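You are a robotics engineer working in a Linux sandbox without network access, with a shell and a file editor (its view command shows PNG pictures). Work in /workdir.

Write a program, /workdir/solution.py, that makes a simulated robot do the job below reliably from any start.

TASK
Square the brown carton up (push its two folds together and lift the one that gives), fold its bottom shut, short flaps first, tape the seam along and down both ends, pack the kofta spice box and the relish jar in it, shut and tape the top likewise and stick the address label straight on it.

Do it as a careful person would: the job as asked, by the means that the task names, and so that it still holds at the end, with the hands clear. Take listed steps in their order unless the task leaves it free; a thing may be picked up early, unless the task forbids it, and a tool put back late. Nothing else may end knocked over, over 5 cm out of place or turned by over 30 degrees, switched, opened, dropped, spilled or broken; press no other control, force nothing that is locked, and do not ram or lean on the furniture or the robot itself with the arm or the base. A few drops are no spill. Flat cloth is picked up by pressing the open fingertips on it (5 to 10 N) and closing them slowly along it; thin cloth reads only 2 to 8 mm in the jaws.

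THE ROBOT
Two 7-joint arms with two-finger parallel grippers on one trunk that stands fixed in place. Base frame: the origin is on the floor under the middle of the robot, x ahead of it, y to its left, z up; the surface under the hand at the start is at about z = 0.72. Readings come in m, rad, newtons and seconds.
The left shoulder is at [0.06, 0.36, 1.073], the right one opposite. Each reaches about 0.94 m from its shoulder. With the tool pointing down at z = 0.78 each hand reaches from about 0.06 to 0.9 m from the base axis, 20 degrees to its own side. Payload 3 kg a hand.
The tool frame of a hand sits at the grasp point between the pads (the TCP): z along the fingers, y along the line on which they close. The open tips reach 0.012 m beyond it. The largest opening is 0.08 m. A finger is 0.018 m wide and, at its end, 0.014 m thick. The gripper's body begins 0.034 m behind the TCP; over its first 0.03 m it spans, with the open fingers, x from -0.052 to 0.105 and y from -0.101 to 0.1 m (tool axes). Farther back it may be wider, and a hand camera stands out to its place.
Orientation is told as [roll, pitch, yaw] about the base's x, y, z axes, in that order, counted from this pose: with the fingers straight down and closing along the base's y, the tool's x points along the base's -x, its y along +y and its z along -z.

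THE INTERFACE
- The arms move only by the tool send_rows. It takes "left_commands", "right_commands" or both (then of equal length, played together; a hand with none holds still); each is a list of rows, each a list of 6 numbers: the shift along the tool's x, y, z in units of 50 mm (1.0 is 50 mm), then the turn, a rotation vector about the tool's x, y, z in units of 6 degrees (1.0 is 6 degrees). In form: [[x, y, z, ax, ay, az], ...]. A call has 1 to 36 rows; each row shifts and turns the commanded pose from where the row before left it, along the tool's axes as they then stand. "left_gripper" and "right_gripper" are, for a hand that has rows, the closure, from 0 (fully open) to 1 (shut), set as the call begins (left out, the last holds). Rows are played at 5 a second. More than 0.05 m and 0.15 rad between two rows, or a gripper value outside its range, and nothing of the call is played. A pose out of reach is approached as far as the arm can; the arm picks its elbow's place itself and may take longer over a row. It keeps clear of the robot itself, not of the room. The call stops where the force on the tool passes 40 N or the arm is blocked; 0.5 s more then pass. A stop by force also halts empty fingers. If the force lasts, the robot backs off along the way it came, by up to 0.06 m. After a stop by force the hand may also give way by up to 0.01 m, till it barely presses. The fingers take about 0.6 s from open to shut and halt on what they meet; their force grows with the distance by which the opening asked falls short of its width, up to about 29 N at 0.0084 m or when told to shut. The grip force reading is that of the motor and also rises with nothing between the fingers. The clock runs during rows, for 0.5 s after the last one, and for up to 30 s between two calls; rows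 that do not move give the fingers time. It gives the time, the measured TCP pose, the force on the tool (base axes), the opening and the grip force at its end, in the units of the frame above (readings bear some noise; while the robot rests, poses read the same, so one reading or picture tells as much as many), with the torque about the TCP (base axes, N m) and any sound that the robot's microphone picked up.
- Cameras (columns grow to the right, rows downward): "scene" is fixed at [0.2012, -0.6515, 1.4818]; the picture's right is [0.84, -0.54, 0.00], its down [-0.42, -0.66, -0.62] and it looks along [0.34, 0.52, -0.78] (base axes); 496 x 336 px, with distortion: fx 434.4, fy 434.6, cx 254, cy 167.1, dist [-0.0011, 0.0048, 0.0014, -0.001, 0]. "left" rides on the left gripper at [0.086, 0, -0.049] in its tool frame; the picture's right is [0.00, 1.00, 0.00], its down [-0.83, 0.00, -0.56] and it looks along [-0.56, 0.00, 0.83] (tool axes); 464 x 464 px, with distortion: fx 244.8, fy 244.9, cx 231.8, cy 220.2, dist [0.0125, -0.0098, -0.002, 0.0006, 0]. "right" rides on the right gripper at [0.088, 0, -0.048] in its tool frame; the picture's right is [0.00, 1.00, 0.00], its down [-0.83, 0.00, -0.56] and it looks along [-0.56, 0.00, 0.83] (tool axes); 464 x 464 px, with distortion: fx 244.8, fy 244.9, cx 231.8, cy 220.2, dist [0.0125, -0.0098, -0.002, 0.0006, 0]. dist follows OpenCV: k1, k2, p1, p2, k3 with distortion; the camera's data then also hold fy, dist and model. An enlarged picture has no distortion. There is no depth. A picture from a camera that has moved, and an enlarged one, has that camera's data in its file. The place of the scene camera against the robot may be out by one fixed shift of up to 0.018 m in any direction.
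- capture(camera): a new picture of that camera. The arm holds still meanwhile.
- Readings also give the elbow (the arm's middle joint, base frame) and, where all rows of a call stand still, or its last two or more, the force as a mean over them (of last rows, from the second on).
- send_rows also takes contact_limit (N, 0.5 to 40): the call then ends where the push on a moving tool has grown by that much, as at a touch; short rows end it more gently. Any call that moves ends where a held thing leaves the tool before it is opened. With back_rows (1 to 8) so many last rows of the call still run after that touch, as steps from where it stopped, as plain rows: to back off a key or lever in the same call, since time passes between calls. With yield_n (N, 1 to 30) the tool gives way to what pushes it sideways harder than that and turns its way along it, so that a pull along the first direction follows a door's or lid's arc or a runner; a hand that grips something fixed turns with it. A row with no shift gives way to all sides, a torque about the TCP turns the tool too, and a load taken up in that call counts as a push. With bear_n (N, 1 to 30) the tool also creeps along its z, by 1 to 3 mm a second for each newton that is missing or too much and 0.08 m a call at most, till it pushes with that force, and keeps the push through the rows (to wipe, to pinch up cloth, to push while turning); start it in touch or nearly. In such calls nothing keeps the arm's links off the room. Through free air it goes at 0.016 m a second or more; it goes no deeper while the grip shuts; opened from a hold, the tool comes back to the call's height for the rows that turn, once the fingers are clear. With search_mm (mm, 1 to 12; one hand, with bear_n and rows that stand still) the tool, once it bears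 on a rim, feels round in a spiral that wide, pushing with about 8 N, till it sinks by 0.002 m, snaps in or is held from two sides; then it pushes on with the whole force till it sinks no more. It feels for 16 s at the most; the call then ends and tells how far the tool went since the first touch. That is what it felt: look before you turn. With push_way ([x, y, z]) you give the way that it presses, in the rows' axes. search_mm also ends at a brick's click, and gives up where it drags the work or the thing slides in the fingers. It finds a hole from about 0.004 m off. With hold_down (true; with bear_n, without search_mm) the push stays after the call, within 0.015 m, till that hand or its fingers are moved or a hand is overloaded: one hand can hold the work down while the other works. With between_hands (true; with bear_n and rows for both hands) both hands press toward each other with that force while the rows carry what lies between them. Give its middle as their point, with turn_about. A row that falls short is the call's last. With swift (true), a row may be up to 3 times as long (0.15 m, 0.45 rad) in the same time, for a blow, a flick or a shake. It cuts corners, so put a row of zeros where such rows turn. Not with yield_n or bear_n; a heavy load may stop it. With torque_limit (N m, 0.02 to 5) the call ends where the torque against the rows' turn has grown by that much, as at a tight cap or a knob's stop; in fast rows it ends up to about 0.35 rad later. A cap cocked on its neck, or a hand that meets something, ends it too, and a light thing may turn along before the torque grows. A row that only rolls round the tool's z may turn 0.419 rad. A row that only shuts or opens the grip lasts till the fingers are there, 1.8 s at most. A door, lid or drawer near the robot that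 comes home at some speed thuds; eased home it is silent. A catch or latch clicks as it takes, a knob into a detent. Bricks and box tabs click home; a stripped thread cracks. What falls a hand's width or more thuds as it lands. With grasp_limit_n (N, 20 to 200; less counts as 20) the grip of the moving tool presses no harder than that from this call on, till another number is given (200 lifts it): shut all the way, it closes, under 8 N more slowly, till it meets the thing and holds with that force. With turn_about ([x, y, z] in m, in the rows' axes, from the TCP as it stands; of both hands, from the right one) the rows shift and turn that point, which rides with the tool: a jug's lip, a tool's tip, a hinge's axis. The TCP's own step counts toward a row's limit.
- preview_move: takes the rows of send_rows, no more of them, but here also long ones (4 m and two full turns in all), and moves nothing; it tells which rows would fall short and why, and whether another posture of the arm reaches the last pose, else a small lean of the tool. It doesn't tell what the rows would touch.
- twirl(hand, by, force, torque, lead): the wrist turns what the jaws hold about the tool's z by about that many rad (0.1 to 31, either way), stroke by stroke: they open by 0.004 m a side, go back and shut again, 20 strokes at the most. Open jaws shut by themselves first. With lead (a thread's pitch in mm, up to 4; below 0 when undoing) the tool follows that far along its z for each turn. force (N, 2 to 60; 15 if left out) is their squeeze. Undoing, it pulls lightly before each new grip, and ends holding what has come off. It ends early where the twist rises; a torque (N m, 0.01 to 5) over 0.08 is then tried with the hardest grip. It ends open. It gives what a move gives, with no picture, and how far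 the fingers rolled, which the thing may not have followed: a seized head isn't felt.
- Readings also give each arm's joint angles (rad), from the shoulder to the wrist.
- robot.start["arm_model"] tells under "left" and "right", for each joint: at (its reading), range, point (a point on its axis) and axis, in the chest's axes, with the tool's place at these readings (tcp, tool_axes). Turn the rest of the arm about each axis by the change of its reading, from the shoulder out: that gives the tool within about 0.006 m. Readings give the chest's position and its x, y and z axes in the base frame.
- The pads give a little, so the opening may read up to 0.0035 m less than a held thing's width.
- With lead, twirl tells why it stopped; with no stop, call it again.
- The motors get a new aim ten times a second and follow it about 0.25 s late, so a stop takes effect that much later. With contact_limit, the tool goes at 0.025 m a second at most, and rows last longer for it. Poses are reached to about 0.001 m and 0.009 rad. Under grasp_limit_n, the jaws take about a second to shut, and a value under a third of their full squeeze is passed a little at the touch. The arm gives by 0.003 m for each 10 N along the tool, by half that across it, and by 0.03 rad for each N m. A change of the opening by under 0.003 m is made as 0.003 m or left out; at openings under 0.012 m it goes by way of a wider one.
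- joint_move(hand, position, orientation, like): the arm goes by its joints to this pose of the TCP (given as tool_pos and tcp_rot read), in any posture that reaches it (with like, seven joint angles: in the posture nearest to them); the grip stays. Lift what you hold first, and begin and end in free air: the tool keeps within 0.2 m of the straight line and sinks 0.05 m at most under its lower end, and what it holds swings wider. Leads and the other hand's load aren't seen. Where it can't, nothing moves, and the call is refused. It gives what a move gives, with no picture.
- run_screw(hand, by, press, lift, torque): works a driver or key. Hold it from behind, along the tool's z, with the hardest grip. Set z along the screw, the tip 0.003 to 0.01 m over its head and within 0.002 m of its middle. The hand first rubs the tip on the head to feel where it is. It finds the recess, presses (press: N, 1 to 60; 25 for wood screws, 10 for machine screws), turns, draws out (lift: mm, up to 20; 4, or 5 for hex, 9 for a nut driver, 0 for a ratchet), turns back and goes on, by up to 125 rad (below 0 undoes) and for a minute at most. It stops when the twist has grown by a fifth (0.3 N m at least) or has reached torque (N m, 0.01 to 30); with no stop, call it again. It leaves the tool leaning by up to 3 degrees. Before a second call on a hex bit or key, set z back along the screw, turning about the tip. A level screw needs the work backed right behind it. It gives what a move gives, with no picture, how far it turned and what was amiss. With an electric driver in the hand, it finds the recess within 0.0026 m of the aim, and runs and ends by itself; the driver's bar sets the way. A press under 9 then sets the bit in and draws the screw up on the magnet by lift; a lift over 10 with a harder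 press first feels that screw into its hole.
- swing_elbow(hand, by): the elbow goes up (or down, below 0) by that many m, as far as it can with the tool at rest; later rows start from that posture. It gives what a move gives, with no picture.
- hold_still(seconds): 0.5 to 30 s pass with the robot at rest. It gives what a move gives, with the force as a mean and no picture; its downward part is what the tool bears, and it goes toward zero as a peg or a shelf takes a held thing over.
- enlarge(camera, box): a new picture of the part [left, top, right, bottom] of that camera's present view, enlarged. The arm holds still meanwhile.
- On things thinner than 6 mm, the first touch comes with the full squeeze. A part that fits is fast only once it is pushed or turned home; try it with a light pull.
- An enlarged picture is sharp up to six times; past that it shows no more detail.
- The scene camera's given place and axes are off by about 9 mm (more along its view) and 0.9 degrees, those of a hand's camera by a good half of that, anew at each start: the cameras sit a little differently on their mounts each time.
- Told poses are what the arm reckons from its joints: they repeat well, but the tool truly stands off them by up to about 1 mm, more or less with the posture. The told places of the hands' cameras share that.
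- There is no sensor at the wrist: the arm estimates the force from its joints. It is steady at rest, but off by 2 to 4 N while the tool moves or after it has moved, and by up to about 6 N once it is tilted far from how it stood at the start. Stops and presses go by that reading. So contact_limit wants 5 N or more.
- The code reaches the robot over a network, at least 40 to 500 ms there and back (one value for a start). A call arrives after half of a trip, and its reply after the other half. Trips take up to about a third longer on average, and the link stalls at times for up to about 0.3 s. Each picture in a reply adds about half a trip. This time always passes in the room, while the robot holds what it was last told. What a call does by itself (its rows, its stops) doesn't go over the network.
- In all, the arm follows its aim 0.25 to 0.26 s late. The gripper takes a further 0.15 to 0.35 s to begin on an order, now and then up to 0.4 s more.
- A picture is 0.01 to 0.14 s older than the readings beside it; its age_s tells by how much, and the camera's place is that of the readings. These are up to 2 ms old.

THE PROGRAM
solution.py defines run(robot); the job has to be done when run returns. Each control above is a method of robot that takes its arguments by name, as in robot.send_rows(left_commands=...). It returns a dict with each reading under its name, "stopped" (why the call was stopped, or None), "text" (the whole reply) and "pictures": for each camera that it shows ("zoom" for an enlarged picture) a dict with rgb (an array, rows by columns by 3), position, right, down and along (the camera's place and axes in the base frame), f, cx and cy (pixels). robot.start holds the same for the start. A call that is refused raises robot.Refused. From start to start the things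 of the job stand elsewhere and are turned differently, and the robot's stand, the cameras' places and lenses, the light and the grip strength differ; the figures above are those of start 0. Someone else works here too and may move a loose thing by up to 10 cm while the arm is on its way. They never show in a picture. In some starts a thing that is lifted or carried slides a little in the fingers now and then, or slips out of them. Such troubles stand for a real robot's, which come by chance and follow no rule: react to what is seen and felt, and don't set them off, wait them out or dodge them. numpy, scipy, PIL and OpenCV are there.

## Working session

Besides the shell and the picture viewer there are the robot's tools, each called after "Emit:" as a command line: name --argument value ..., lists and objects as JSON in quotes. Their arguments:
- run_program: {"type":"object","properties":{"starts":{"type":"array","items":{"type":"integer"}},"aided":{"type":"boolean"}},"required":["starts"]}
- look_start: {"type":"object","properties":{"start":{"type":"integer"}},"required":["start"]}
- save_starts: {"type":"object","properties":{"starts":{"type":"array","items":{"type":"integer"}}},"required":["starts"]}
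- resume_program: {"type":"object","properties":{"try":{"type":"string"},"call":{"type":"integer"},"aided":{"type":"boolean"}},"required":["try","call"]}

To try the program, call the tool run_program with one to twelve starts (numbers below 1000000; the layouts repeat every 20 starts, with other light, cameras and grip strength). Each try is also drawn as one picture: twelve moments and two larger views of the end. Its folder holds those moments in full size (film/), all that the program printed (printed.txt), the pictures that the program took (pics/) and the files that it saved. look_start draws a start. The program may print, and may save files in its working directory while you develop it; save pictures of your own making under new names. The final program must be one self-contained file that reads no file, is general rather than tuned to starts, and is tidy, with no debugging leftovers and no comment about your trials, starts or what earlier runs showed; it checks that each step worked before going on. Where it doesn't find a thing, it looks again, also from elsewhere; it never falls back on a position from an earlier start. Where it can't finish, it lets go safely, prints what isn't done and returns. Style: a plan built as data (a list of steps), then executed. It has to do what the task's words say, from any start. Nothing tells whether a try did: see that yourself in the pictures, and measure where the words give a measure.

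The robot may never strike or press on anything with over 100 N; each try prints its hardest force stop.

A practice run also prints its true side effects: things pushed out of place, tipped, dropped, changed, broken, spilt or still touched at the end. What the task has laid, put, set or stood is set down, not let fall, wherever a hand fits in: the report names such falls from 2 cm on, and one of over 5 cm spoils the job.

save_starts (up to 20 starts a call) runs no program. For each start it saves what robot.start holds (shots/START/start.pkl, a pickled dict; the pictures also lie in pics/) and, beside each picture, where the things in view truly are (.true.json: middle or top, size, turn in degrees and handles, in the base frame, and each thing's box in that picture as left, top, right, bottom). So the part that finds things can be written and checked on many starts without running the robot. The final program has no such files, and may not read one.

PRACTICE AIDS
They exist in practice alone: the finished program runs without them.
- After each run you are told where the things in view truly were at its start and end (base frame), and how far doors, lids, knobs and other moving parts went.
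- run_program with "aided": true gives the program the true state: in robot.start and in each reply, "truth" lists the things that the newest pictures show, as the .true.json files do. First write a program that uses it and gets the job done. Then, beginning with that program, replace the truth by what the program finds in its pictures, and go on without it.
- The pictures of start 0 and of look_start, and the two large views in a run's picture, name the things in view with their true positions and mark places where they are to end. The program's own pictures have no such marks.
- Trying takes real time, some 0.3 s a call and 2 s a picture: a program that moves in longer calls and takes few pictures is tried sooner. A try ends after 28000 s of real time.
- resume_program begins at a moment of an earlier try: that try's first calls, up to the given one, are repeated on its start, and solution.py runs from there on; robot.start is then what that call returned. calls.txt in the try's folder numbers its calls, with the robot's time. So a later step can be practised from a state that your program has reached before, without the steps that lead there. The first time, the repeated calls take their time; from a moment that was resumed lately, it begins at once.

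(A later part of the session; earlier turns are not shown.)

```bash
cd /workdir; ls; ls dev; cat dev/base.py
```

```text
dev
m0.png
m1.png
pics
runs
shots
solution.py
start0
base.py
e1.py
e10.py
e11.py
e12.py
e13.py
e14.py
e15.py
e2.py
e3.py
e4.py
e5.py
e6.py
e7.py
e8.py
e9.py
k1.py
k2.py
kin.py
lay.py
mont.py
ortho.py
import numpy as np, cv2, pickle, time
from scipy.spatial.transform import Rotation as Rot
from PIL import Image
np.set_printoptions(precision=4, suppress=True, linewidth=200)
R0 = np.diag([-1.0, 1.0, -1.0])
def V(*a): return np.array(a, float)
def unit(v): v=np.asarray(v,float); return v/np.linalg.norm(v)
def rot(axis, deg): return Rot.from_rotvec(unit(axis)*np.radians(deg)).as_matrix()
X,Y,Z = np.eye(3)
def rpy_to_R(r): return Rot.from_euler('xyz', r).as_matrix() @ R0
def R_to_rpy(R): return Rot.from_matrix(R @ R0.T).as_euler('xyz')
def frame(z, x=None, y=None):
    z=unit(z)
    if x is not None:
        x=unit(np.asarray(x,float)-z*np.dot(x,z)); y=np.cross(z,x)
    else:
        y=unit(np.asarray(y,float)-z*np.dot(y,z)); x=np.cross(y,z)
    return np.column_stack([x,y,z])
def down(yaw=0): return rot(Z,yaw)@R0
class Bot:
    def __init__(s, robot):
        s.r=robot; s.last=robot.start; s.truth={}; s.note(robot.start); s.n=0; s.cmd={h:s.pose(h) for h in ('left','right')}
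    def note(s, o):
        if 'left_tool_pos' in o: s.last=o
        for l in o.get('text','').split('\n'):
            if any(w in l for w in ('short','sound','heard','left the tool','slip')) and not l.startswith('truth'): print('  NOTE',l[:300])
        t=o.get('truth')
        if t:
            if isinstance(t,dict): t=t.get('things',t)
            for x in t: s.truth[x['name']]=x
        return o
    def pose(s,h): return V(*s.last[h+'_tool_pos']), rpy_to_R(s.last[h+'_tcp_rot'])
    def force(s,h): return V(*s.last[h+'_wrist_force'])
    def rows(s, start, way, step=0.04, turn=8.0):
        p,R=start; out=[]
        for q,Q in way:
            Q=R if Q is None else Q
            rv=Rot.from_matrix(R.T@Q).as_rotvec()
            n=max(1,int(np.ceil(max(np.linalg.norm(q-p)/step, np.degrees(np.linalg.norm(rv))/turn)-1e-9)))
            d=(q-p)/n; dR=Rot.from_rotvec(rv/n).as_matrix()
            for i in range(n):
                out.append(list(R.T@d/0.05)+list(np.degrees(rv/n)/6)); R=R@dR
            p=q
        return [[float(v) for v in r] for r in out]
    def go(s, h, way, grip=None, step=0.04, turn=8.0, pad=0, **kw):
        if isinstance(way,tuple): way=[way]
        way=[(q,(s.cmd[h][1] if Q is None else Q)) for q,Q in way]
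        rows=s.rows(s.cmd[h], way, step, turn)+[[0.0]*6]*pad; s.cmd[h]=way[-1]
        while rows:
            a={h+'_commands':rows[:36]}; rows=rows[36:]
            if grip is not None: a[h+'_gripper']=grip
            o=s.note(s.r.send_rows(**a,**kw))
            if o['stopped']: print('  stopped',h,o['stopped'][:110]); s.cmd[h]=s.pose(h); break
        return o
    def shot(s, cam, name=None, box=None):
        o=s.note(s.r.capture(camera=cam) if box is None else s.r.enlarge(camera=cam, box=box))
        p=o['pictures'][cam if box is None else 'zoom']
        if name:
            Image.fromarray(p['rgb']).save(name+'.png'); pickle.dump((p,dict(s.truth)),open(name+'.pkl','wb'))
        return p
CAM_P=V(0.087,0,-0.0485); CAM_R=np.column_stack([V(0,1,0),V(-0.8265,0,-0.563),V(-0.563,0,0.8265)])
def cam_pose(eye, target, right):
    a=unit(target-eye); r=unit(right-a*np.dot(right,a)); d=np.cross(a,r)
    R=np.column_stack([r,d,a])@CAM_R.T
    return eye-R@CAM_P, R
def project(p, P):
    P=np.atleast_2d(P)-p['position']; z=P@p['along']
    return np.column_stack([p['cx']+p['f']*(P@p['right'])/z, p['cy']+p.get('fy',p['f'])*(P@p['down'])/z])
def zoom_at(b, cam, P, half, name):
    p=b.shot(cam); u,v=project(p,P)[0]; d=np.dot(P-p['position'],p['along']); r=half*p['f']/d
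    H,W=p['rgb'].shape[:2]; r=min(r,H/2-1); u=np.clip(u,r,W-r); v=np.clip(v,r,H-r)
    return b.shot(cam,name,[int(u-r),int(v-r),int(u+r),int(v+r)])
def go2(b, L, Rr, gl=None, gr=None, step=0.04, turn=8.0, pad=0, **kw):
    """L and Rr: equally long lists of waypoints, played together."""
    if isinstance(L,tuple): L=[L]; Rr=[Rr]
    cur=b.cmd; rows={'left':[],'right':[]}
    for wl,wr in zip(L,Rr):
        w={'left':wl,'right':wr}
        for h in w:
            if w[h] is None: w[h]=cur[h]
            if w[h][1] is None: w[h]=(w[h][0],cur[h][1])
        n=max(len(b.rows(cur[h],[w[h]],step,turn)) for h in w)
        for h in w:
            p,R=cur[h]; q,Q=w[h]; rv=Rot.from_matrix(R.T@Q).as_rotvec()
            way=[(p+(q-p)*k/n,R@Rot.from_rotvec(rv*k/n).as_matrix()) for k in range(1,n+1)]
            rows[h]+=b.rows(cur[h],way,1,90); cur[h]=w[h]
    for h in rows: rows[h]+=[[0.0]*6]*pad
    while rows['left']:
        a={h+'_commands':rows[h][:36] for h in rows}; rows={h:rows[h][36:] for h in rows}
        if gl is not None: a['left_gripper']=gl
        if gr is not None: a['right_gripper']=gr
        o=b.note(b.r.send_rows(**a,**kw))
        if o['stopped']: print('  stopped2',o['stopped'][:110]); b.cmd={h:b.pose(h) for h in rows}; break
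    return o
def st(b,tag=''):
    T=b.truth; c=T.get('brown carton',{})
    f=lambda n: T.get('brown carton '+n,{}).get('now')
    print(f"{tag} t={b.last['time']} L{b.pose('left')[0]} F{b.force('left')} w{b.last['left_width']} R{b.pose('right')[0]} F{b.force('right')} w{b.last['right_width']}\n     c={c.get('centre')} yaw {c.get('yaw')} tilt {c.get('tilt')} walls l,r {f('left wall')},{f('right wall')} bot l,r,f,b",[f(s+' bottom flap') for s in('left','right','front','back')],'top',[f(s+' top flap') for s in('left','right','front','back')])
def s1(b,tag=''):
    T=b.truth; c=T.get('brown carton',{})
    f=lambda n: T.get('brown carton '+n,{}).get('now')
    print(f"{tag} L{b.pose('left')[0]} F{b.force('left')} R{b.pose('right')[0]} F{b.force('right')} c={c.get('centre')} y{c.get('yaw')} t{c.get('tilt')} w{f('left wall')}")

def jm(b,h,p,R,like=None):
    kw={} if like is None else {'like':[float(v) for v in like]}
    o=b.note(b.r.joint_move(hand=h,position=[float(v) for v in p],orientation=[float(v) for v in R_to_rpy(R)],**kw)); b.cmd[h]=b.pose(h); return o
def hand(a,tilt):
    t=np.radians(tilt); return frame(-Z*np.cos(t)+a*np.sin(t),x=-a)
def tcp(corner,R): return corner-R@V(-0.009,0,0.012)
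def fl(b,tag=''):
    T=b.truth; c=T.get('brown carton',{})
    f=lambda n: T.get('brown carton '+n,{}).get('now')
    print(tag,f"c={c.get('centre')} y{c.get('yaw')} t{c.get('tilt')} w{f('left wall')} bot lrfb",[f(s+' bottom flap') for s in('left','right','front','back')],'top',[f(s+' top flap') for s in('left','right','front','back')],'FL',b.force('left'),'FR',b.force('right'))
ROLLER=V(0.1412,-0.0502,0); RR_=0.0123
def pick_gun(b,u=-0.045):
    b.go('right',(V(0.52,-0.58,1.0),down())); b.shot('right')
    g=b.truth['red tape gun']; c=V(*g['centre']); Rg=rot(Z,g['yaw'])
    p=c+Rg@V(u,-0.0172,0); R=Rg@R0
    b.go('right',[(p+Z*0.12,R),(p+Z*0.03,R)],grip=0.3); b.go('right',(p-Z*0.003,R),step=0.015,pad=1)
    b.go('right',(p-Z*0.003,R),grip=1.0,pad=4)
    p,R=b.pose('right'); b.gun=(R.T@(c+Rg@ROLLER-p), R.T@Rg)
    print('gripped',b.last['right_width'],b.last['right_finger_force'])
def gun_pose(b,roller,Rg):
    R=Rg@b.gun[1].T; return roller-R@b.gun[0],R
def gunR(travel,phi):
    """handle phi degrees up from the horizontal travel direction"""
    t=unit(travel); f=np.radians(phi); u=-(t*np.cos(f)+Z*np.sin(f)); v=-t*np.sin(f)+Z*np.cos(f)
    return np.column_stack([u,v,np.cross(u,v)])
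def gs(b,tag=''):
    p,R=b.pose('right'); g=b.truth.get('red tape gun',{}); Rg=R@b.gun[1]; ro=p+R@b.gun[0]
    print(tag,'roller',ro,'F',b.force('right'),'T',V(*b.last['right_torque']),'w',b.last['right_width'],'dc',(Rg.T@(V(*g['centre'])-(ro-Rg@ROLLER))).round(3),g['yaw'],g['tilt'],[l for l in b.last['text'].split('\n') if 'sound' in l or 'heard' in l])
def sq_geo(c,a):
    RL=hand(a,5); RR=hand(-a,5)
    S=lambda th: np.interp(th,[30,50,90],[0,0.04,0.085])
    def left(th,d):
        t=np.radians(th); c2=c+a*S(th); HL=c2-a*0.11+Z*0.0035
        p=tcp(c2-a*(0.11+0.0035*np.sin(t)-d)+Z*np.interp(th,[15,30,50],[0.003,0.0045,0.006]),RL)
        s=(0.059-0.0035*np.cos(t))/np.sin(t); y=-s*np.cos(t)+0.0035*np.sin(t)+0.048
        if th>45 and y-d>(HL-p)@a: p=p+a*((HL-p)@a-(y-d))
        return p,RL
    def right(th,d,dz):
        t=np.radians(th); C=c+a*(S(th)+0.11)+Z*0.0035+0.15*(np.cos(t)*a+np.sin(t)*Z)
        return tcp(C-a*d+Z*dz,RR),RR
    return left,right
def square(b, top=150):
    T=b.truth
    c=V(*T['brown carton']['centre']); c[2]=0.72; a=rot(Z,T['brown carton']['yaw'])@X
    left,right=sq_geo(c,a)
    pl,pr=left(2,-0.01),right(2,-0.01,0.0)
    go2(b,[(pl[0]+Z*0.05,pl[1]),pl],[(pr[0]+Z*0.05,pr[1]),pr],gl=0.3,gr=0.3,step=0.02,pad=1)
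    b.shot('left'); b.shot('right')
    go2(b,left(2,0.013),right(2,0.013,0.0),step=0.003,pad=2); s1(b,'push')
    D=lambda th: np.interp(th,[4,12,20,30,45,90],[0.013,0.009,0.006,0.004,0.003,0.003])
    DZ=lambda th: np.interp(th,[20,60,85,125,140],[0.0,-0.001,-0.003,-0.003,-0.001])
    last=2
    for th in (8,20,30,45,60,75,90):
        ts=np.linspace(last,th,6)[1:]
        go2(b,[left(t,D(t)) for t in ts],[right(t,D(t),DZ(t)) for t in ts],step=0.006,pad=2); last=th
        s1(b,f'arc {th}')
    p,R=b.cmd['left']; b.go('left',[(p-a*0.02+Z*0.05,R),(p-a*0.1+Z*0.2,R)]); s1(b,'left away')
    for th in (105,120,top,120,105,90):
        ts=np.linspace(last,th,6)[1:]
        b.go('right',[right(t,0.002,DZ(t) if th>last else 0.001) for t in ts],step=0.008,pad=2); last=th
        s1(b,f'arc {th}')
    p,R=b.cmd['right']; b.go('right',(p+a*0.02+Z*0.08,R)); b.shot('right'); fl(b,'squared')
def squeeze_pose(M,Rc,side,dn,U,alpha,over):
    """Rc columns: A (long axis), D (bottom->top), N. side +1: hand on +A end. U in carton coords (d,n)."""
    A,D,N=Rc.T; u=unit(D*U[0]+N*U[1]); al=np.radians(alpha)
    R=frame(-u*np.cos(al)-side*A*np.sin(al), x=side*A*np.cos(al)-u*np.sin(al))
    return tcp(M+side*A*(0.1135-over)+D*dn[0]+N*dn[1],R),R
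def carry(b,poses,dn,U,alpha,over,**kw):
    return go2(b,[squeeze_pose(M,Rc,-1,dn,U,alpha,over) for M,Rc in poses],[squeeze_pose(M,Rc,1,dn,U,alpha,over) for M,Rc in poses],**kw)
def lean(deg): return (np.sin(np.radians(deg)),np.cos(np.radians(deg)))
def turn_poses(P,a,roll,alpha,over,ul=20,al=42):
    """P: middle of the pivot axis. Left hand is a fixed pivot, the right hand leans away by roll degrees."""
    Rc=np.column_stack([a,np.cross(Z,a),Z])
    return squeeze_pose(P,Rc,-1,(0,0),lean(ul),al,over),squeeze_pose(P,Rc,1,(0,0),lean(roll),alpha,over)
def turn_go(b,states,**kw):
    ps=[turn_poses(*s) for s in states]
    return go2(b,[p[0] for p in ps],[p[1] for p in ps],**kw)
```

```bash
cd /workdir; cat dev/kin.py; cat dev/lay.py; cat dev/k2.py; cat dev/mont.py; ls runs
```

```text
from base import *
import pickle
_s=pickle.load(open('/workdir/shots/1/start.pkl','rb'))
class Arm:
    def __init__(s,h,start=_s):
        m=start['arm_model'][h]; s.at=V(*m['at']); s.lo,s.hi=np.array(m['range']).T
        s.P=np.array(m['point']); s.A=np.array([unit(a) for a in m['axis']]); s.t=V(*m['tcp']); s.R=np.array(m['tool_axes'])
        s.C=V(*start['chest position']); s.q0=V(*start[h+'_joint angles'])
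        s.R=s.R.T if np.abs(s.R.T-rpy_to_R(start[h+'_tcp_rot'])).sum()<np.abs(s.R-rpy_to_R(start[h+'_tcp_rot'])).sum() else s.R
    def fk(s,q):
        R=np.eye(3); t=s.C.copy(); pts=[]; ax=[]
        Rs=Rot.from_rotvec(s.A*(q-s.at)[:,None]).as_matrix()
        for i in range(7):
            pts.append(R@s.P[i]+t); ax.append(R@s.A[i])
            t=t+R@(s.P[i]-Rs[i]@s.P[i]); R=R@Rs[i]
        return R@s.t+t,R@s.R,np.array(pts),np.array(ax)
    def ik(s,q,p,R,n=30,null=0.05):
        q=q.copy()
        for it in range(n):
            pc,Rc,pts,ax=s.fk(q)
            e=np.r_[p-pc,0.3*Rot.from_matrix(R@Rc.T).as_rotvec()]
            J=np.vstack([np.cross(ax,pc-pts).T,0.3*ax.T])
            m=np.minimum(q-s.lo,s.hi-q); w=np.clip(m/0.3,0.02,1)
            Jw=J*w; dq=w*(Jw.T@np.linalg.solve(Jw@Jw.T+1e-4*np.eye(6),e))
            if it<n-6:
                g=1/np.maximum(q-s.lo,0.05)**2-1/np.maximum(s.hi-q,0.05)**2
                v=np.linalg.svd(J)[2][-1]; dq+=v*np.clip(null*(v@g),-0.02,0.02)
            dq*=min(1,0.2/max(np.abs(dq).max(),1e-9))
            q=np.clip(q+dq,s.lo,s.hi)
        pc,Rc,pts,ax=s.fk(q)
        return q,np.linalg.norm(p-pc),np.degrees(np.linalg.norm(Rot.from_matrix(R@Rc.T).as_rotvec()))
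    def follow(s,q,way,step=0.04,turn=8,show=False,n=10):
        p,R=s.fk(q)[:2]; worst=(9,None); err=0
        for k,(p1,R1) in enumerate(way):
            rv=Rot.from_matrix(R.T@R1).as_rotvec(); m=max(1,int(np.ceil(max(np.linalg.norm(p1-p)/step,np.degrees(np.linalg.norm(rv))/turn))))
            for i in range(1,m+1):
                q,e1,e2=s.ik(q,p+(p1-p)*i/m,R@Rot.from_rotvec(rv*i/m).as_matrix(),n)
                mg=np.minimum(q-s.lo,s.hi-q); err=max(err,e1+e2*0.002)
                if mg.min()<worst[0]: worst=(round(mg.min(),2),int(mg.argmin())+1,k)
            p,R=p1,R1
            if show: pts=s.fk(q)[2]; print(k,q.round(2),'err',round(e1,4),round(e2,1),'elbow',pts[3].round(2),'wrist',pts[4].round(2))
        return q,worst,round(err,4)
if __name__=='__main__':
    L,Rr=Arm('left'),Arm('right')
    print(L.fk(V(-0.583, 1.08, 1.372, 1.625, -0.024, 1.218, -0.62))[:3]); print(Rr.fk(V(-0.372, 0.49, 0.105, 1.552, 0.552, 1.946, -1.534))[:3])
    c=V(0.554,-0.316,0.7985); a=-Y; Rc=np.column_stack([a,np.cross(Z,a),Z]); dn=(-0.012,0.04); U=(-1,1); al=43
    for arm,sd in ((L,-1),(Rr,1)):
        print(arm.follow(arm.q0,[squeeze_pose(c+Z*z,Rc,sd,dn,U,al,-0.02) for z in (0.12,0.1,0.05,0)]+[squeeze_pose(V(0.55,-0.2,0.89),rot(a,-t)@Rc,sd,dn,U,al,0) for t in (0,30,60,90)],show=True))
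from kin import *
import json,glob
LAY=[]
for k in range(20):
    T={}
    for f in glob.glob(f'/workdir/shots/{k}/pics/*.true.json'):
        for x in json.load(open(f))['things']: T[x['name']]=x
    g=T['brown carton']; c=V(*g['centre']); c[2]=0.72; a=rot(Z,g['yaw'])@X
    LAY.append((c,a,T))
if __name__=='__main__':
    for k,(c,a,T) in enumerate(LAY):
        d=np.cross(Z,a); s=f"{k:2d} c={c[:2]} yaw={T['brown carton']['yaw']:.0f}"
        for n in ('relish jar','kofta spice box','label feeder','red tape gun','leaflet'):
            if n in T: p=V(*T[n]['centre'])-c; s+=f" | {n[:5]} {p@a*1000:.0f},{p@d*1000:.0f} {(T[n]['yaw']-T['brown carton']['yaw']+180)%360-180:.0f}"
        print(s)
from lay import *
L,Rr=Arm('left'),Arm('right')
def hook(c,a,pitch,side):
    d=np.cross(Z,a); p=np.radians(pitch)
    return c-d*0.115+Z*0.16, frame(d*np.cos(p)-Z*np.sin(p),x=side*a)
for nm,arm,side in (('L camleft',L,-1),('L camright',L,1),('R camright',Rr,1),('R camleft',Rr,-1)):
  for pitch in (40,55):
    out=[]
    for k,(c,a,T) in enumerate(LAY):
        M=c+a*0.08; d=np.cross(Z,a)
        p,R=hook(M,a,pitch,side); R90=hook(M,a,90,side)[1]
        q,w,e=arm.follow(arm.q0,[(p+Z*0.12,R90),(p-d*0.03,R),(p,R)],n=8)
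        mg=np.minimum(q-arm.lo,arm.hi-q)
        out.append(f"{mg.min():.2f}j{mg.argmin()+1}"+('!' if e>0.003 else ' '))
    print(nm,pitch,''.join(out))
import sys
from PIL import Image
out=sys.argv[1]; cols=int(sys.argv[2]); sc=float(sys.argv[3]); fs=sys.argv[4:]
ims=[Image.open(f).convert('RGB') for f in fs]
ims=[i.resize((int(i.width*sc),int(i.height*sc)),Image.LANCZOS) for i in ims]
w=max(i.width for i in ims); h=max(i.height for i in ims)
W=Image.new('RGB',(w*min(cols,len(ims)),h*((len(ims)+cols-1)//cols)))
for k,i in enumerate(ims): W.paste(i,((k%cols)*w,(k//cols)*h))
W.save(out)
002_start4
003_start17
004_start4
005_start10
006_start10
007_start1
008_start1
009_start1
010_start1
011_start1
012_start1
013_start1
014_start6
015_start1
016_start1
017_start1
018_start1
019_start1
020_start1
021_start1
022_start1
023_start1
024_start1
025_start1
026_start21
026_start41
027_start1
028_start1
```

```bash
cd /workdir; ls start0/pics shots/1/pics runs/017_start1 runs/017_start1/film | head -80; cat runs/017_start1/calls.txt | tail -30; python3 dev/lay.py; python3 -c "
import json
d=json.load(open('shots/1/pics/000_scene.true.json'))
for t in d['things']: print(t)
"
```

```text
runs/017_start1:
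calls.txt
film
film.png
pics
printed.txt
solution.py
sq_end.pkl
sq_end.png
sq_top.pkl
sq_top.png

runs/017_start1/film:
00_0s.png
01_8s.png
02_13s.png
03_18s.png
04_23s.png
05_30s.png
06_35s.png
07_35s.png
08_42s.png
09_45s.png
10_51s.png
11_51s.png

shots/1/pics:
000_left.json
000_left.png
000_left.true.json
000_right.json
000_right.png
000_right.true.json
000_scene.json
000_scene.png
000_scene.true.json

start0/pics:
000_left.json
000_left.png
000_right.json
000_right.png
000_scene.json
000_scene.png
1 4.5 s send_rows
2 4.7 s capture
3 5.0 s capture
4 7.8 s send_rows
5 9.9 s send_rows
6 13.1 s send_rows
7 15.2 s send_rows
8 18.3 s send_rows
9 21.2 s send_rows
10 23.3 s send_rows
11 25.4 s send_rows
12 27.6 s send_rows
13 29.7 s send_rows
14 31.8 s send_rows
15 33.9 s send_rows
16 35.3 s send_rows
17 35.5 s capture
18 37.1 s send_rows
19 39.4 s send_rows
20 41.5 s send_rows
21 43.7 s send_rows
22 45.0 s send_rows
23 45.1 s capture
24 51.1 s hold_still
 0 c=[ 0.537 -0.161] yaw=-117 | relis -161,-154 -88 | kofta -307,-182 -53
 1 c=[ 0.55  -0.175] yaw=-90 | relis -344,-136 142 | kofta -335,-42 158 | label -255,121 0 | leafl 75,349 0
 2 c=[ 0.513 -0.157] yaw=-107 | relis -183,-110 74 | kofta -299,-193 -30 | label -274,43 -5 | leafl -57,327 16
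 3 c=[ 0.559 -0.137] yaw=-120 | relis -152,-197 -67 | kofta -90,-315 34 | label -262,-80 30 | red t 410,127 130
 4 c=[ 0.493 -0.256] yaw=-70 | relis -210,87 57 | kofta -325,125 98 | label -189,266 5 | red t 337,-96 83
 5 c=[ 0.518 -0.052] yaw=-110 | relis -201,-53 161 | kofta -299,-108 -36 | label -230,112 15 | leafl -109,360 21
 6 c=[ 0.6   -0.125] yaw=-90 | relis -152,-104 -175 | kofta -317,-125 93 | label -255,121 0
 7 c=[ 0.489 -0.215] yaw=-86 | relis -200,-75 -148 | kofta -300,-63 146 | label -181,137 -6
 8 c=[ 0.51  -0.131] yaw=-108 | relis -412,-113 36 | kofta -245,-207 41 | label -244,-17 25 | red t 354,98 116 | leafl -93,296 20
 9 c=[ 0.569 -0.215] yaw=-96 | relis -381,2 26 | kofta -214,9 -3 | label -279,151 17
10 c=[ 0.6   -0.225] yaw=-90 | relis -296,-3 176 | kofta -262,-84 32 | label -255,121 0
11 c=[ 0.405 -0.066] yaw=-103 | relis -211,-8 -168 | kofta -344,-164 -144 | leafl 88,386 9
12 c=[ 0.551 -0.242] yaw=-95 | relis -160,176 73 | kofta -289,-53 76 | label -293,187 27
13 c=[ 0.494 -0.071] yaw=-65 | relis -224,-29 -48 | kofta -325,120 -98 | label -158,203 -4 | red t 418,-142 78 | leafl 273,260 -23
14 c=[ 0.612 -0.225] yaw=-87 | relis -158,-154 -131 | kofta -359,-99 7 | leafl 205,247 -2
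15 c=[ 0.576 -0.168] yaw=-93 | relis -138,-113 81 | kofta -227,18 68 | label -203,198 -1 | red t 510,107 121 | leafl 84,390 6
16 c=[ 0.588 -0.107] yaw=-78 | relis -217,52 15 | kofta -387,84 9 | label -188,288 -6 | red t 398,33 112
17 c=[ 0.514 -0.128] yaw=-87 | relis -179,-112 29 | kofta -322,103 23 | label -188,116 -1 | red t 370,-42 97 | leafl 71,283 -1
18 c=[ 0.717 -0.161] yaw=-90 | relis -158,-196 11 | kofta -275,-231 -143 | label -286,-34 20
19 c=[ 0.569 -0.23 ] yaw=-103 | relis -187,-179 -46 | kofta -344,-185 75 | label -340,23 20
{'name': 'brown carton', 'centre': [0.55, -0.175, 0.722], 'size': [0.22, 0.101, 0.004], 'yaw': -90.0, 'tilt': 0, 'foot_top_z': [0.72, 0.723]}
{'name': 'kofta spice box', 'centre': [0.508, 0.16, 0.74], 'size': [0.085, 0.045, 0.04], 'yaw': 68.0, 'tilt': 0, 'foot_top_z': [0.72, 0.76], 'box': [194, 115, 210, 142]}
{'name': 'brown carton inside', 'top': [0.505, -0.175, 0.798], 'size': [0.208, 0.138], 'yaw': -90.0}
{'name': 'relish jar', 'centre': [0.414, 0.169, 0.752], 'size': [0.052, 0.052, 0.064], 'yaw': 52.0, 'tilt': 0, 'foot_top_z': [0.72, 0.784], 'box': [163, 120, 183, 144]}
{'name': 'address label', 'centre': [0.645, 0.08, 0.795], 'size': [0.076, 0.114, 0.0], 'yaw': -90.0, 'tilt': 0, 'foot_top_z': [0.794, 0.796], 'box': [228, 115, 259, 131]}
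{'name': 'brown carton back wall', 'centre': [0.55, -0.325, 0.731], 'moves': 'turns', 'axis': [-1.0, 0.0, 0.0], 'pivot': [0.55, -0.435, 0.729], 'now': 178.0, 'shut_open': [90.0, 0.0], 'box': [247, 204, 325, 294]}
{'name': 'brown carton left wall', 'centre': [0.55, -0.14, 0.728], 'moves': 'turns', 'axis': [-1.0, 0.0, 0.0], 'pivot': [0.55, -0.215, 0.729], 'now': 2.0, 'shut_open': [90.0, 0.0], 'box': [227, 169, 279, 218]}
{'name': 'brown carton back top flap', 'centre': [0.639, -0.325, 0.731], 'handles': [[0.668, -0.325, 0.731]], 'moves': 'turns', 'axis': [0.0, 1.0, 0.0], 'pivot': [0.601, -0.325, 0.731], 'now': 0.0, 'shut_open': [90.0, 0.0], 'box': [282, 196, 351, 273]}
{'name': 'brown carton front top flap', 'centre': [0.639, -0.175, 0.722], 'handles': [[0.669, -0.175, 0.722]], 'moves': 'turns', 'axis': [0.0, -1.0, 0.0], 'pivot': [0.601, -0.175, 0.722], 'now': 0.0, 'shut_open': [90.0, 0.0], 'box': [279, 161, 304, 205]}
{'name': 'brown carton left top flap', 'centre': [0.635, -0.14, 0.728], 'handles': [[0.665, -0.14, 0.728]], 'moves': 'turns', 'axis': [0.0, 1.0, -0.03], 'pivot': [0.597, -0.14, 0.728], 'now': 0.0, 'shut_open': [90.0, 0.0], 'box': [256, 161, 303, 204]}
{'name': 'brown carton back bottom flap', 'centre': [0.461, -0.325, 0.731], 'handles': [[0.431, -0.361, 0.731]], 'moves': 'turns', 'axis': [0.0, -1.0, 0.0], 'pivot': [0.499, -0.325, 0.731], 'now': 0.0, 'shut_open': [90.0, 0.0], 'box': [221, 219, 287, 307]}
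{'name': 'brown carton front bottom flap', 'centre': [0.461, -0.175, 0.722], 'handles': [[0.431, -0.14, 0.722]], 'moves': 'turns', 'axis': [0.0, 1.0, 0.0], 'pivot': [0.499, -0.175, 0.722], 'now': 0.0, 'shut_open': [90.0, 0.0], 'box': [202, 190, 247, 253]}
{'name': 'label feeder', 'centre': [0.671, 0.08, 0.757], 'size': [0.12, 0.118, 0.075], 'yaw': -90.0, 'tilt': 0, 'foot_top_z': [0.72, 0.795], 'box': [239, 128, 273, 148]}
{'name': 'brown carton left bottom flap', 'centre': [0.465, -0.14, 0.728], 'handles': [[0.435, -0.164, 0.729]], 'moves': 'turns', 'axis': [0.0, -1.0, 0.03], 'pivot': [0.503, -0.14, 0.728], 'now': 0.0, 'shut_open': [90.0, 0.0], 'box': [204, 180, 248, 228]}
{'name': 'brown carton right bottom flap', 'centre': [0.465, -0.36, 0.724], 'handles': [[0.435, -0.336, 0.724]], 'moves': 'turns', 'axis': [0.0, 1.0, -0.03], 'pivot': [0.503, -0.36, 0.724], 'now': -0.0, 'shut_open': [90.0, 0.0], 'box': [259, 292, 287, 307]}
{'name': 'leaflet', 'centre': [0.899, -0.25, 0.853], 'size': [0.42, 0.193, 0.265], 'yaw': -90.0, 'tilt': 0, 'foot_top_z': [0.72, 0.985], 'box': [316, 60, 497, 251]}
```

View /workdir/start0/pics/000_scene.png

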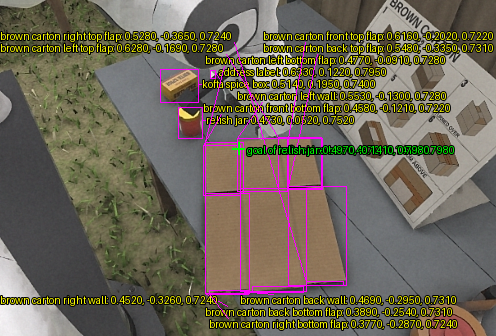

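```bash
cd /workdir; ls runs/00[2-9]*/ runs/01[0-6]*/ | grep -v "^$" | tr '\n' ' '; cat runs/026_start21/calls.txt; cat dev/e15.py
```

```text
runs/002_start4/: pics runs/003_start17/: calls.txt film film.png gun0.pkl gun0.png gun0z.pkl gun0z.png leaf.pkl leaf.png leaf0.pkl leaf0.png leaf1.pkl leaf1.png leaf2.pkl leaf2.png leaf3.pkl leaf3.png leaf4.pkl leaf4.png pics printed.txt solution.py runs/004_start4/: calls.txt film film.png g0.pkl g0.png g1.pkl g1.png g2.pkl g2.png g3.pkl g3.png g4.pkl g4.png l0.pkl l0.png l1.pkl l1.png l2.pkl l2.png pics printed.txt solution.py runs/005_start10/: calls.txt film film.png pics printed.txt s0l.pkl s0l.png s0r.pkl s0r.png s1.pkl s1.png s2_1.pkl s2_1.png s2_3.pkl s2_3.png s2_5.pkl s2_5.png s2_7.pkl s2_7.png s3.pkl s3.png solution.py runs/006_start10/: calls.txt film film.png pics printed.txt s2_1.pkl s2_1.png s2_3.pkl s2_3.png s2_5.pkl s2_5.png s2_7.pkl s2_7.png s3.pkl s3.png solution.py runs/007_start1/: calls.txt film film.png pics printed.txt solution.py v0.pkl v0.png v1.pkl v1.png v2.pkl v2.png v3.pkl v3.png runs/008_start1/: calls.txt film film.png pics printed.txt s45.pkl s45.png s75.pkl s75.png s90.pkl s90.png s99.pkl s99.png sl45.pkl sl45.png sl75.pkl sl75.png sl90.pkl sl90.png solution.py runs/009_start1/: calls.txt film film.png pics printed.txt s45.pkl s45.png s75.pkl s75.png s90.pkl s90.png s99.pkl s99.png sl45.pkl sl45.png sl75.pkl sl75.png sl90.pkl sl90.png solution.py runs/010_start1/: film film.png pics printed.txt solution.py runs/011_start1/: calls.txt film film.png pics printed.txt solution.py t0.pkl t0.png t1.pkl t1.png t2.pkl t2.png runs/012_start1/: calls.txt film film.png pics printed.txt solution.py u0.pkl u0.png u0s.pkl u0s.png runs/013_start1/: calls.txt film film.png pics printed.txt solution.py u0.pkl u0.png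 u1.pkl u1.png u2.pkl u2.png u3.pkl u3.png u4.pkl u4.png runs/014_start6/: calls.txt f0.pkl f0.png f1.pkl f1.png f2.pkl f2.png film film.png h0.pkl h0.png h1.pkl h1.png h2.pkl h2.png pics printed.txt solution.py runs/015_start1/: calls.txt film film.png pics printed.txt solution.py sq_end.pkl sq_end.png sq_top.pkl sq_top.png runs/016_start1/: calls.txt film film.png pics printed.txt solution.py sq_end.pkl sq_end.png sq_top.pkl sq_top.png 1 5.1 s send_rows
2 5.4 s capture
3 5.8 s capture
4 8.7 s send_rows
5 10.8 s send_rows
6 14.0 s send_rows
7 16.2 s send_rows
8 19.0 s send_rows
9 21.1 s send_rows
10 23.3 s send_rows
11 25.5 s send_rows
12 27.6 s send_rows
13 29.8 s send_rows
14 32.0 s send_rows
15 35.2 s send_rows
16 38.3 s send_rows
17 40.5 s send_rows
18 42.7 s send_rows
19 44.0 s send_rows
20 44.3 s capture
21 46.6 s send_rows
22 49.2 s send_rows
23 51.1 s send_rows
24 52.7 s send_rows
25 54.3 s send_rows
def run(robot):
    b=Bot(robot); b.shot('right'); b.shot('scene')
    def c(tag): fl(b,tag)
    a=-Y; P=V(0.554,-0.316,0.84)
    rp=lambda P,o: turn_poses(P,a,0,45,o)[1]
    b.go('right',[rp(P+Z*0.1,-0.03),rp(P,-0.012)],grip=0.6,pad=1)
    R=down(-90); p=V(0.554,-0.25,0.877+0.012)
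    b.go('left',[(p+Z*0.06,R),(p+Z*0.004,R)],grip=0.5,pad=1); c('over roof')
    b.go('left',(p-Z*0.004,R),step=0.002,pad=1); c('press')
    b.go('right',rp(P,0.006),step=0.003,pad=1); c('push')
    b.go('right',rp(P+X*0.012,0.006),step=0.003); c('fwd')
    b.go('right',rp(P-X*0.012,0.006),step=0.003); c('back')
    b.go('right',rp(P+Z*0.012,0.006),step=0.003); c('up')
    b.go('right',rp(P-Z*0.008,0.006),step=0.003); c('down')
```

View /workdir/runs/017_start1/film.png

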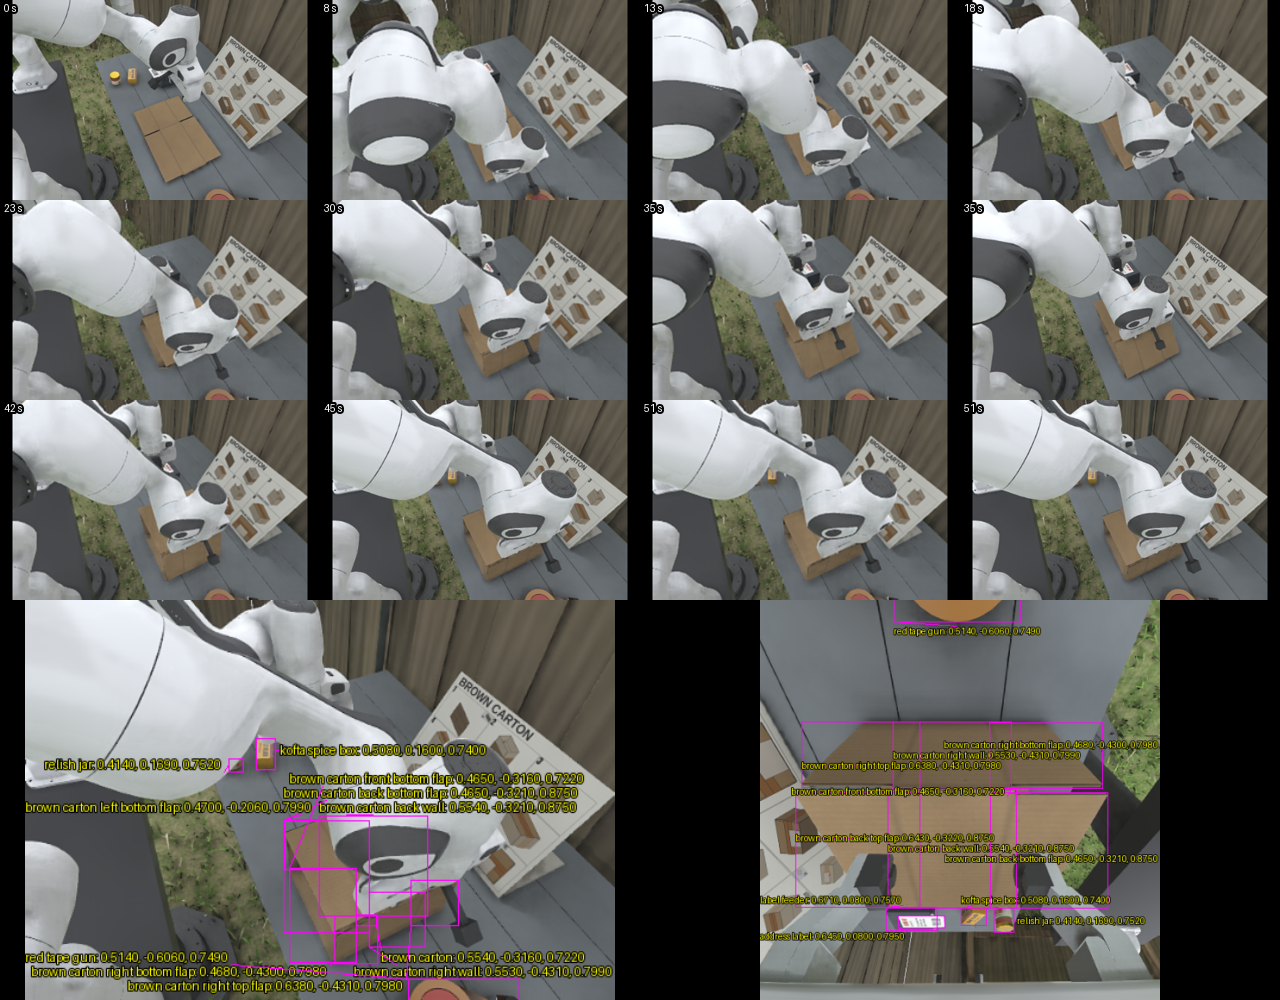

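```bash
cd /workdir; python3 dev/mont.py m0.png 3 1.0 runs/003_start17/leaf.png runs/003_start17/leaf0.png runs/003_start17/leaf1.png runs/003_start17/leaf2.png runs/003_start17/leaf3.png runs/003_start17/leaf4.png;  python3 dev/mont.py m1.png 3 1.0 runs/004_start4/g0.png runs/004_start4/g1.png runs/004_start4/g2.png runs/004_start4/g3.png runs/004_start4/g4.png runs/004_start4/l1.png
```

```text
(no output)
```

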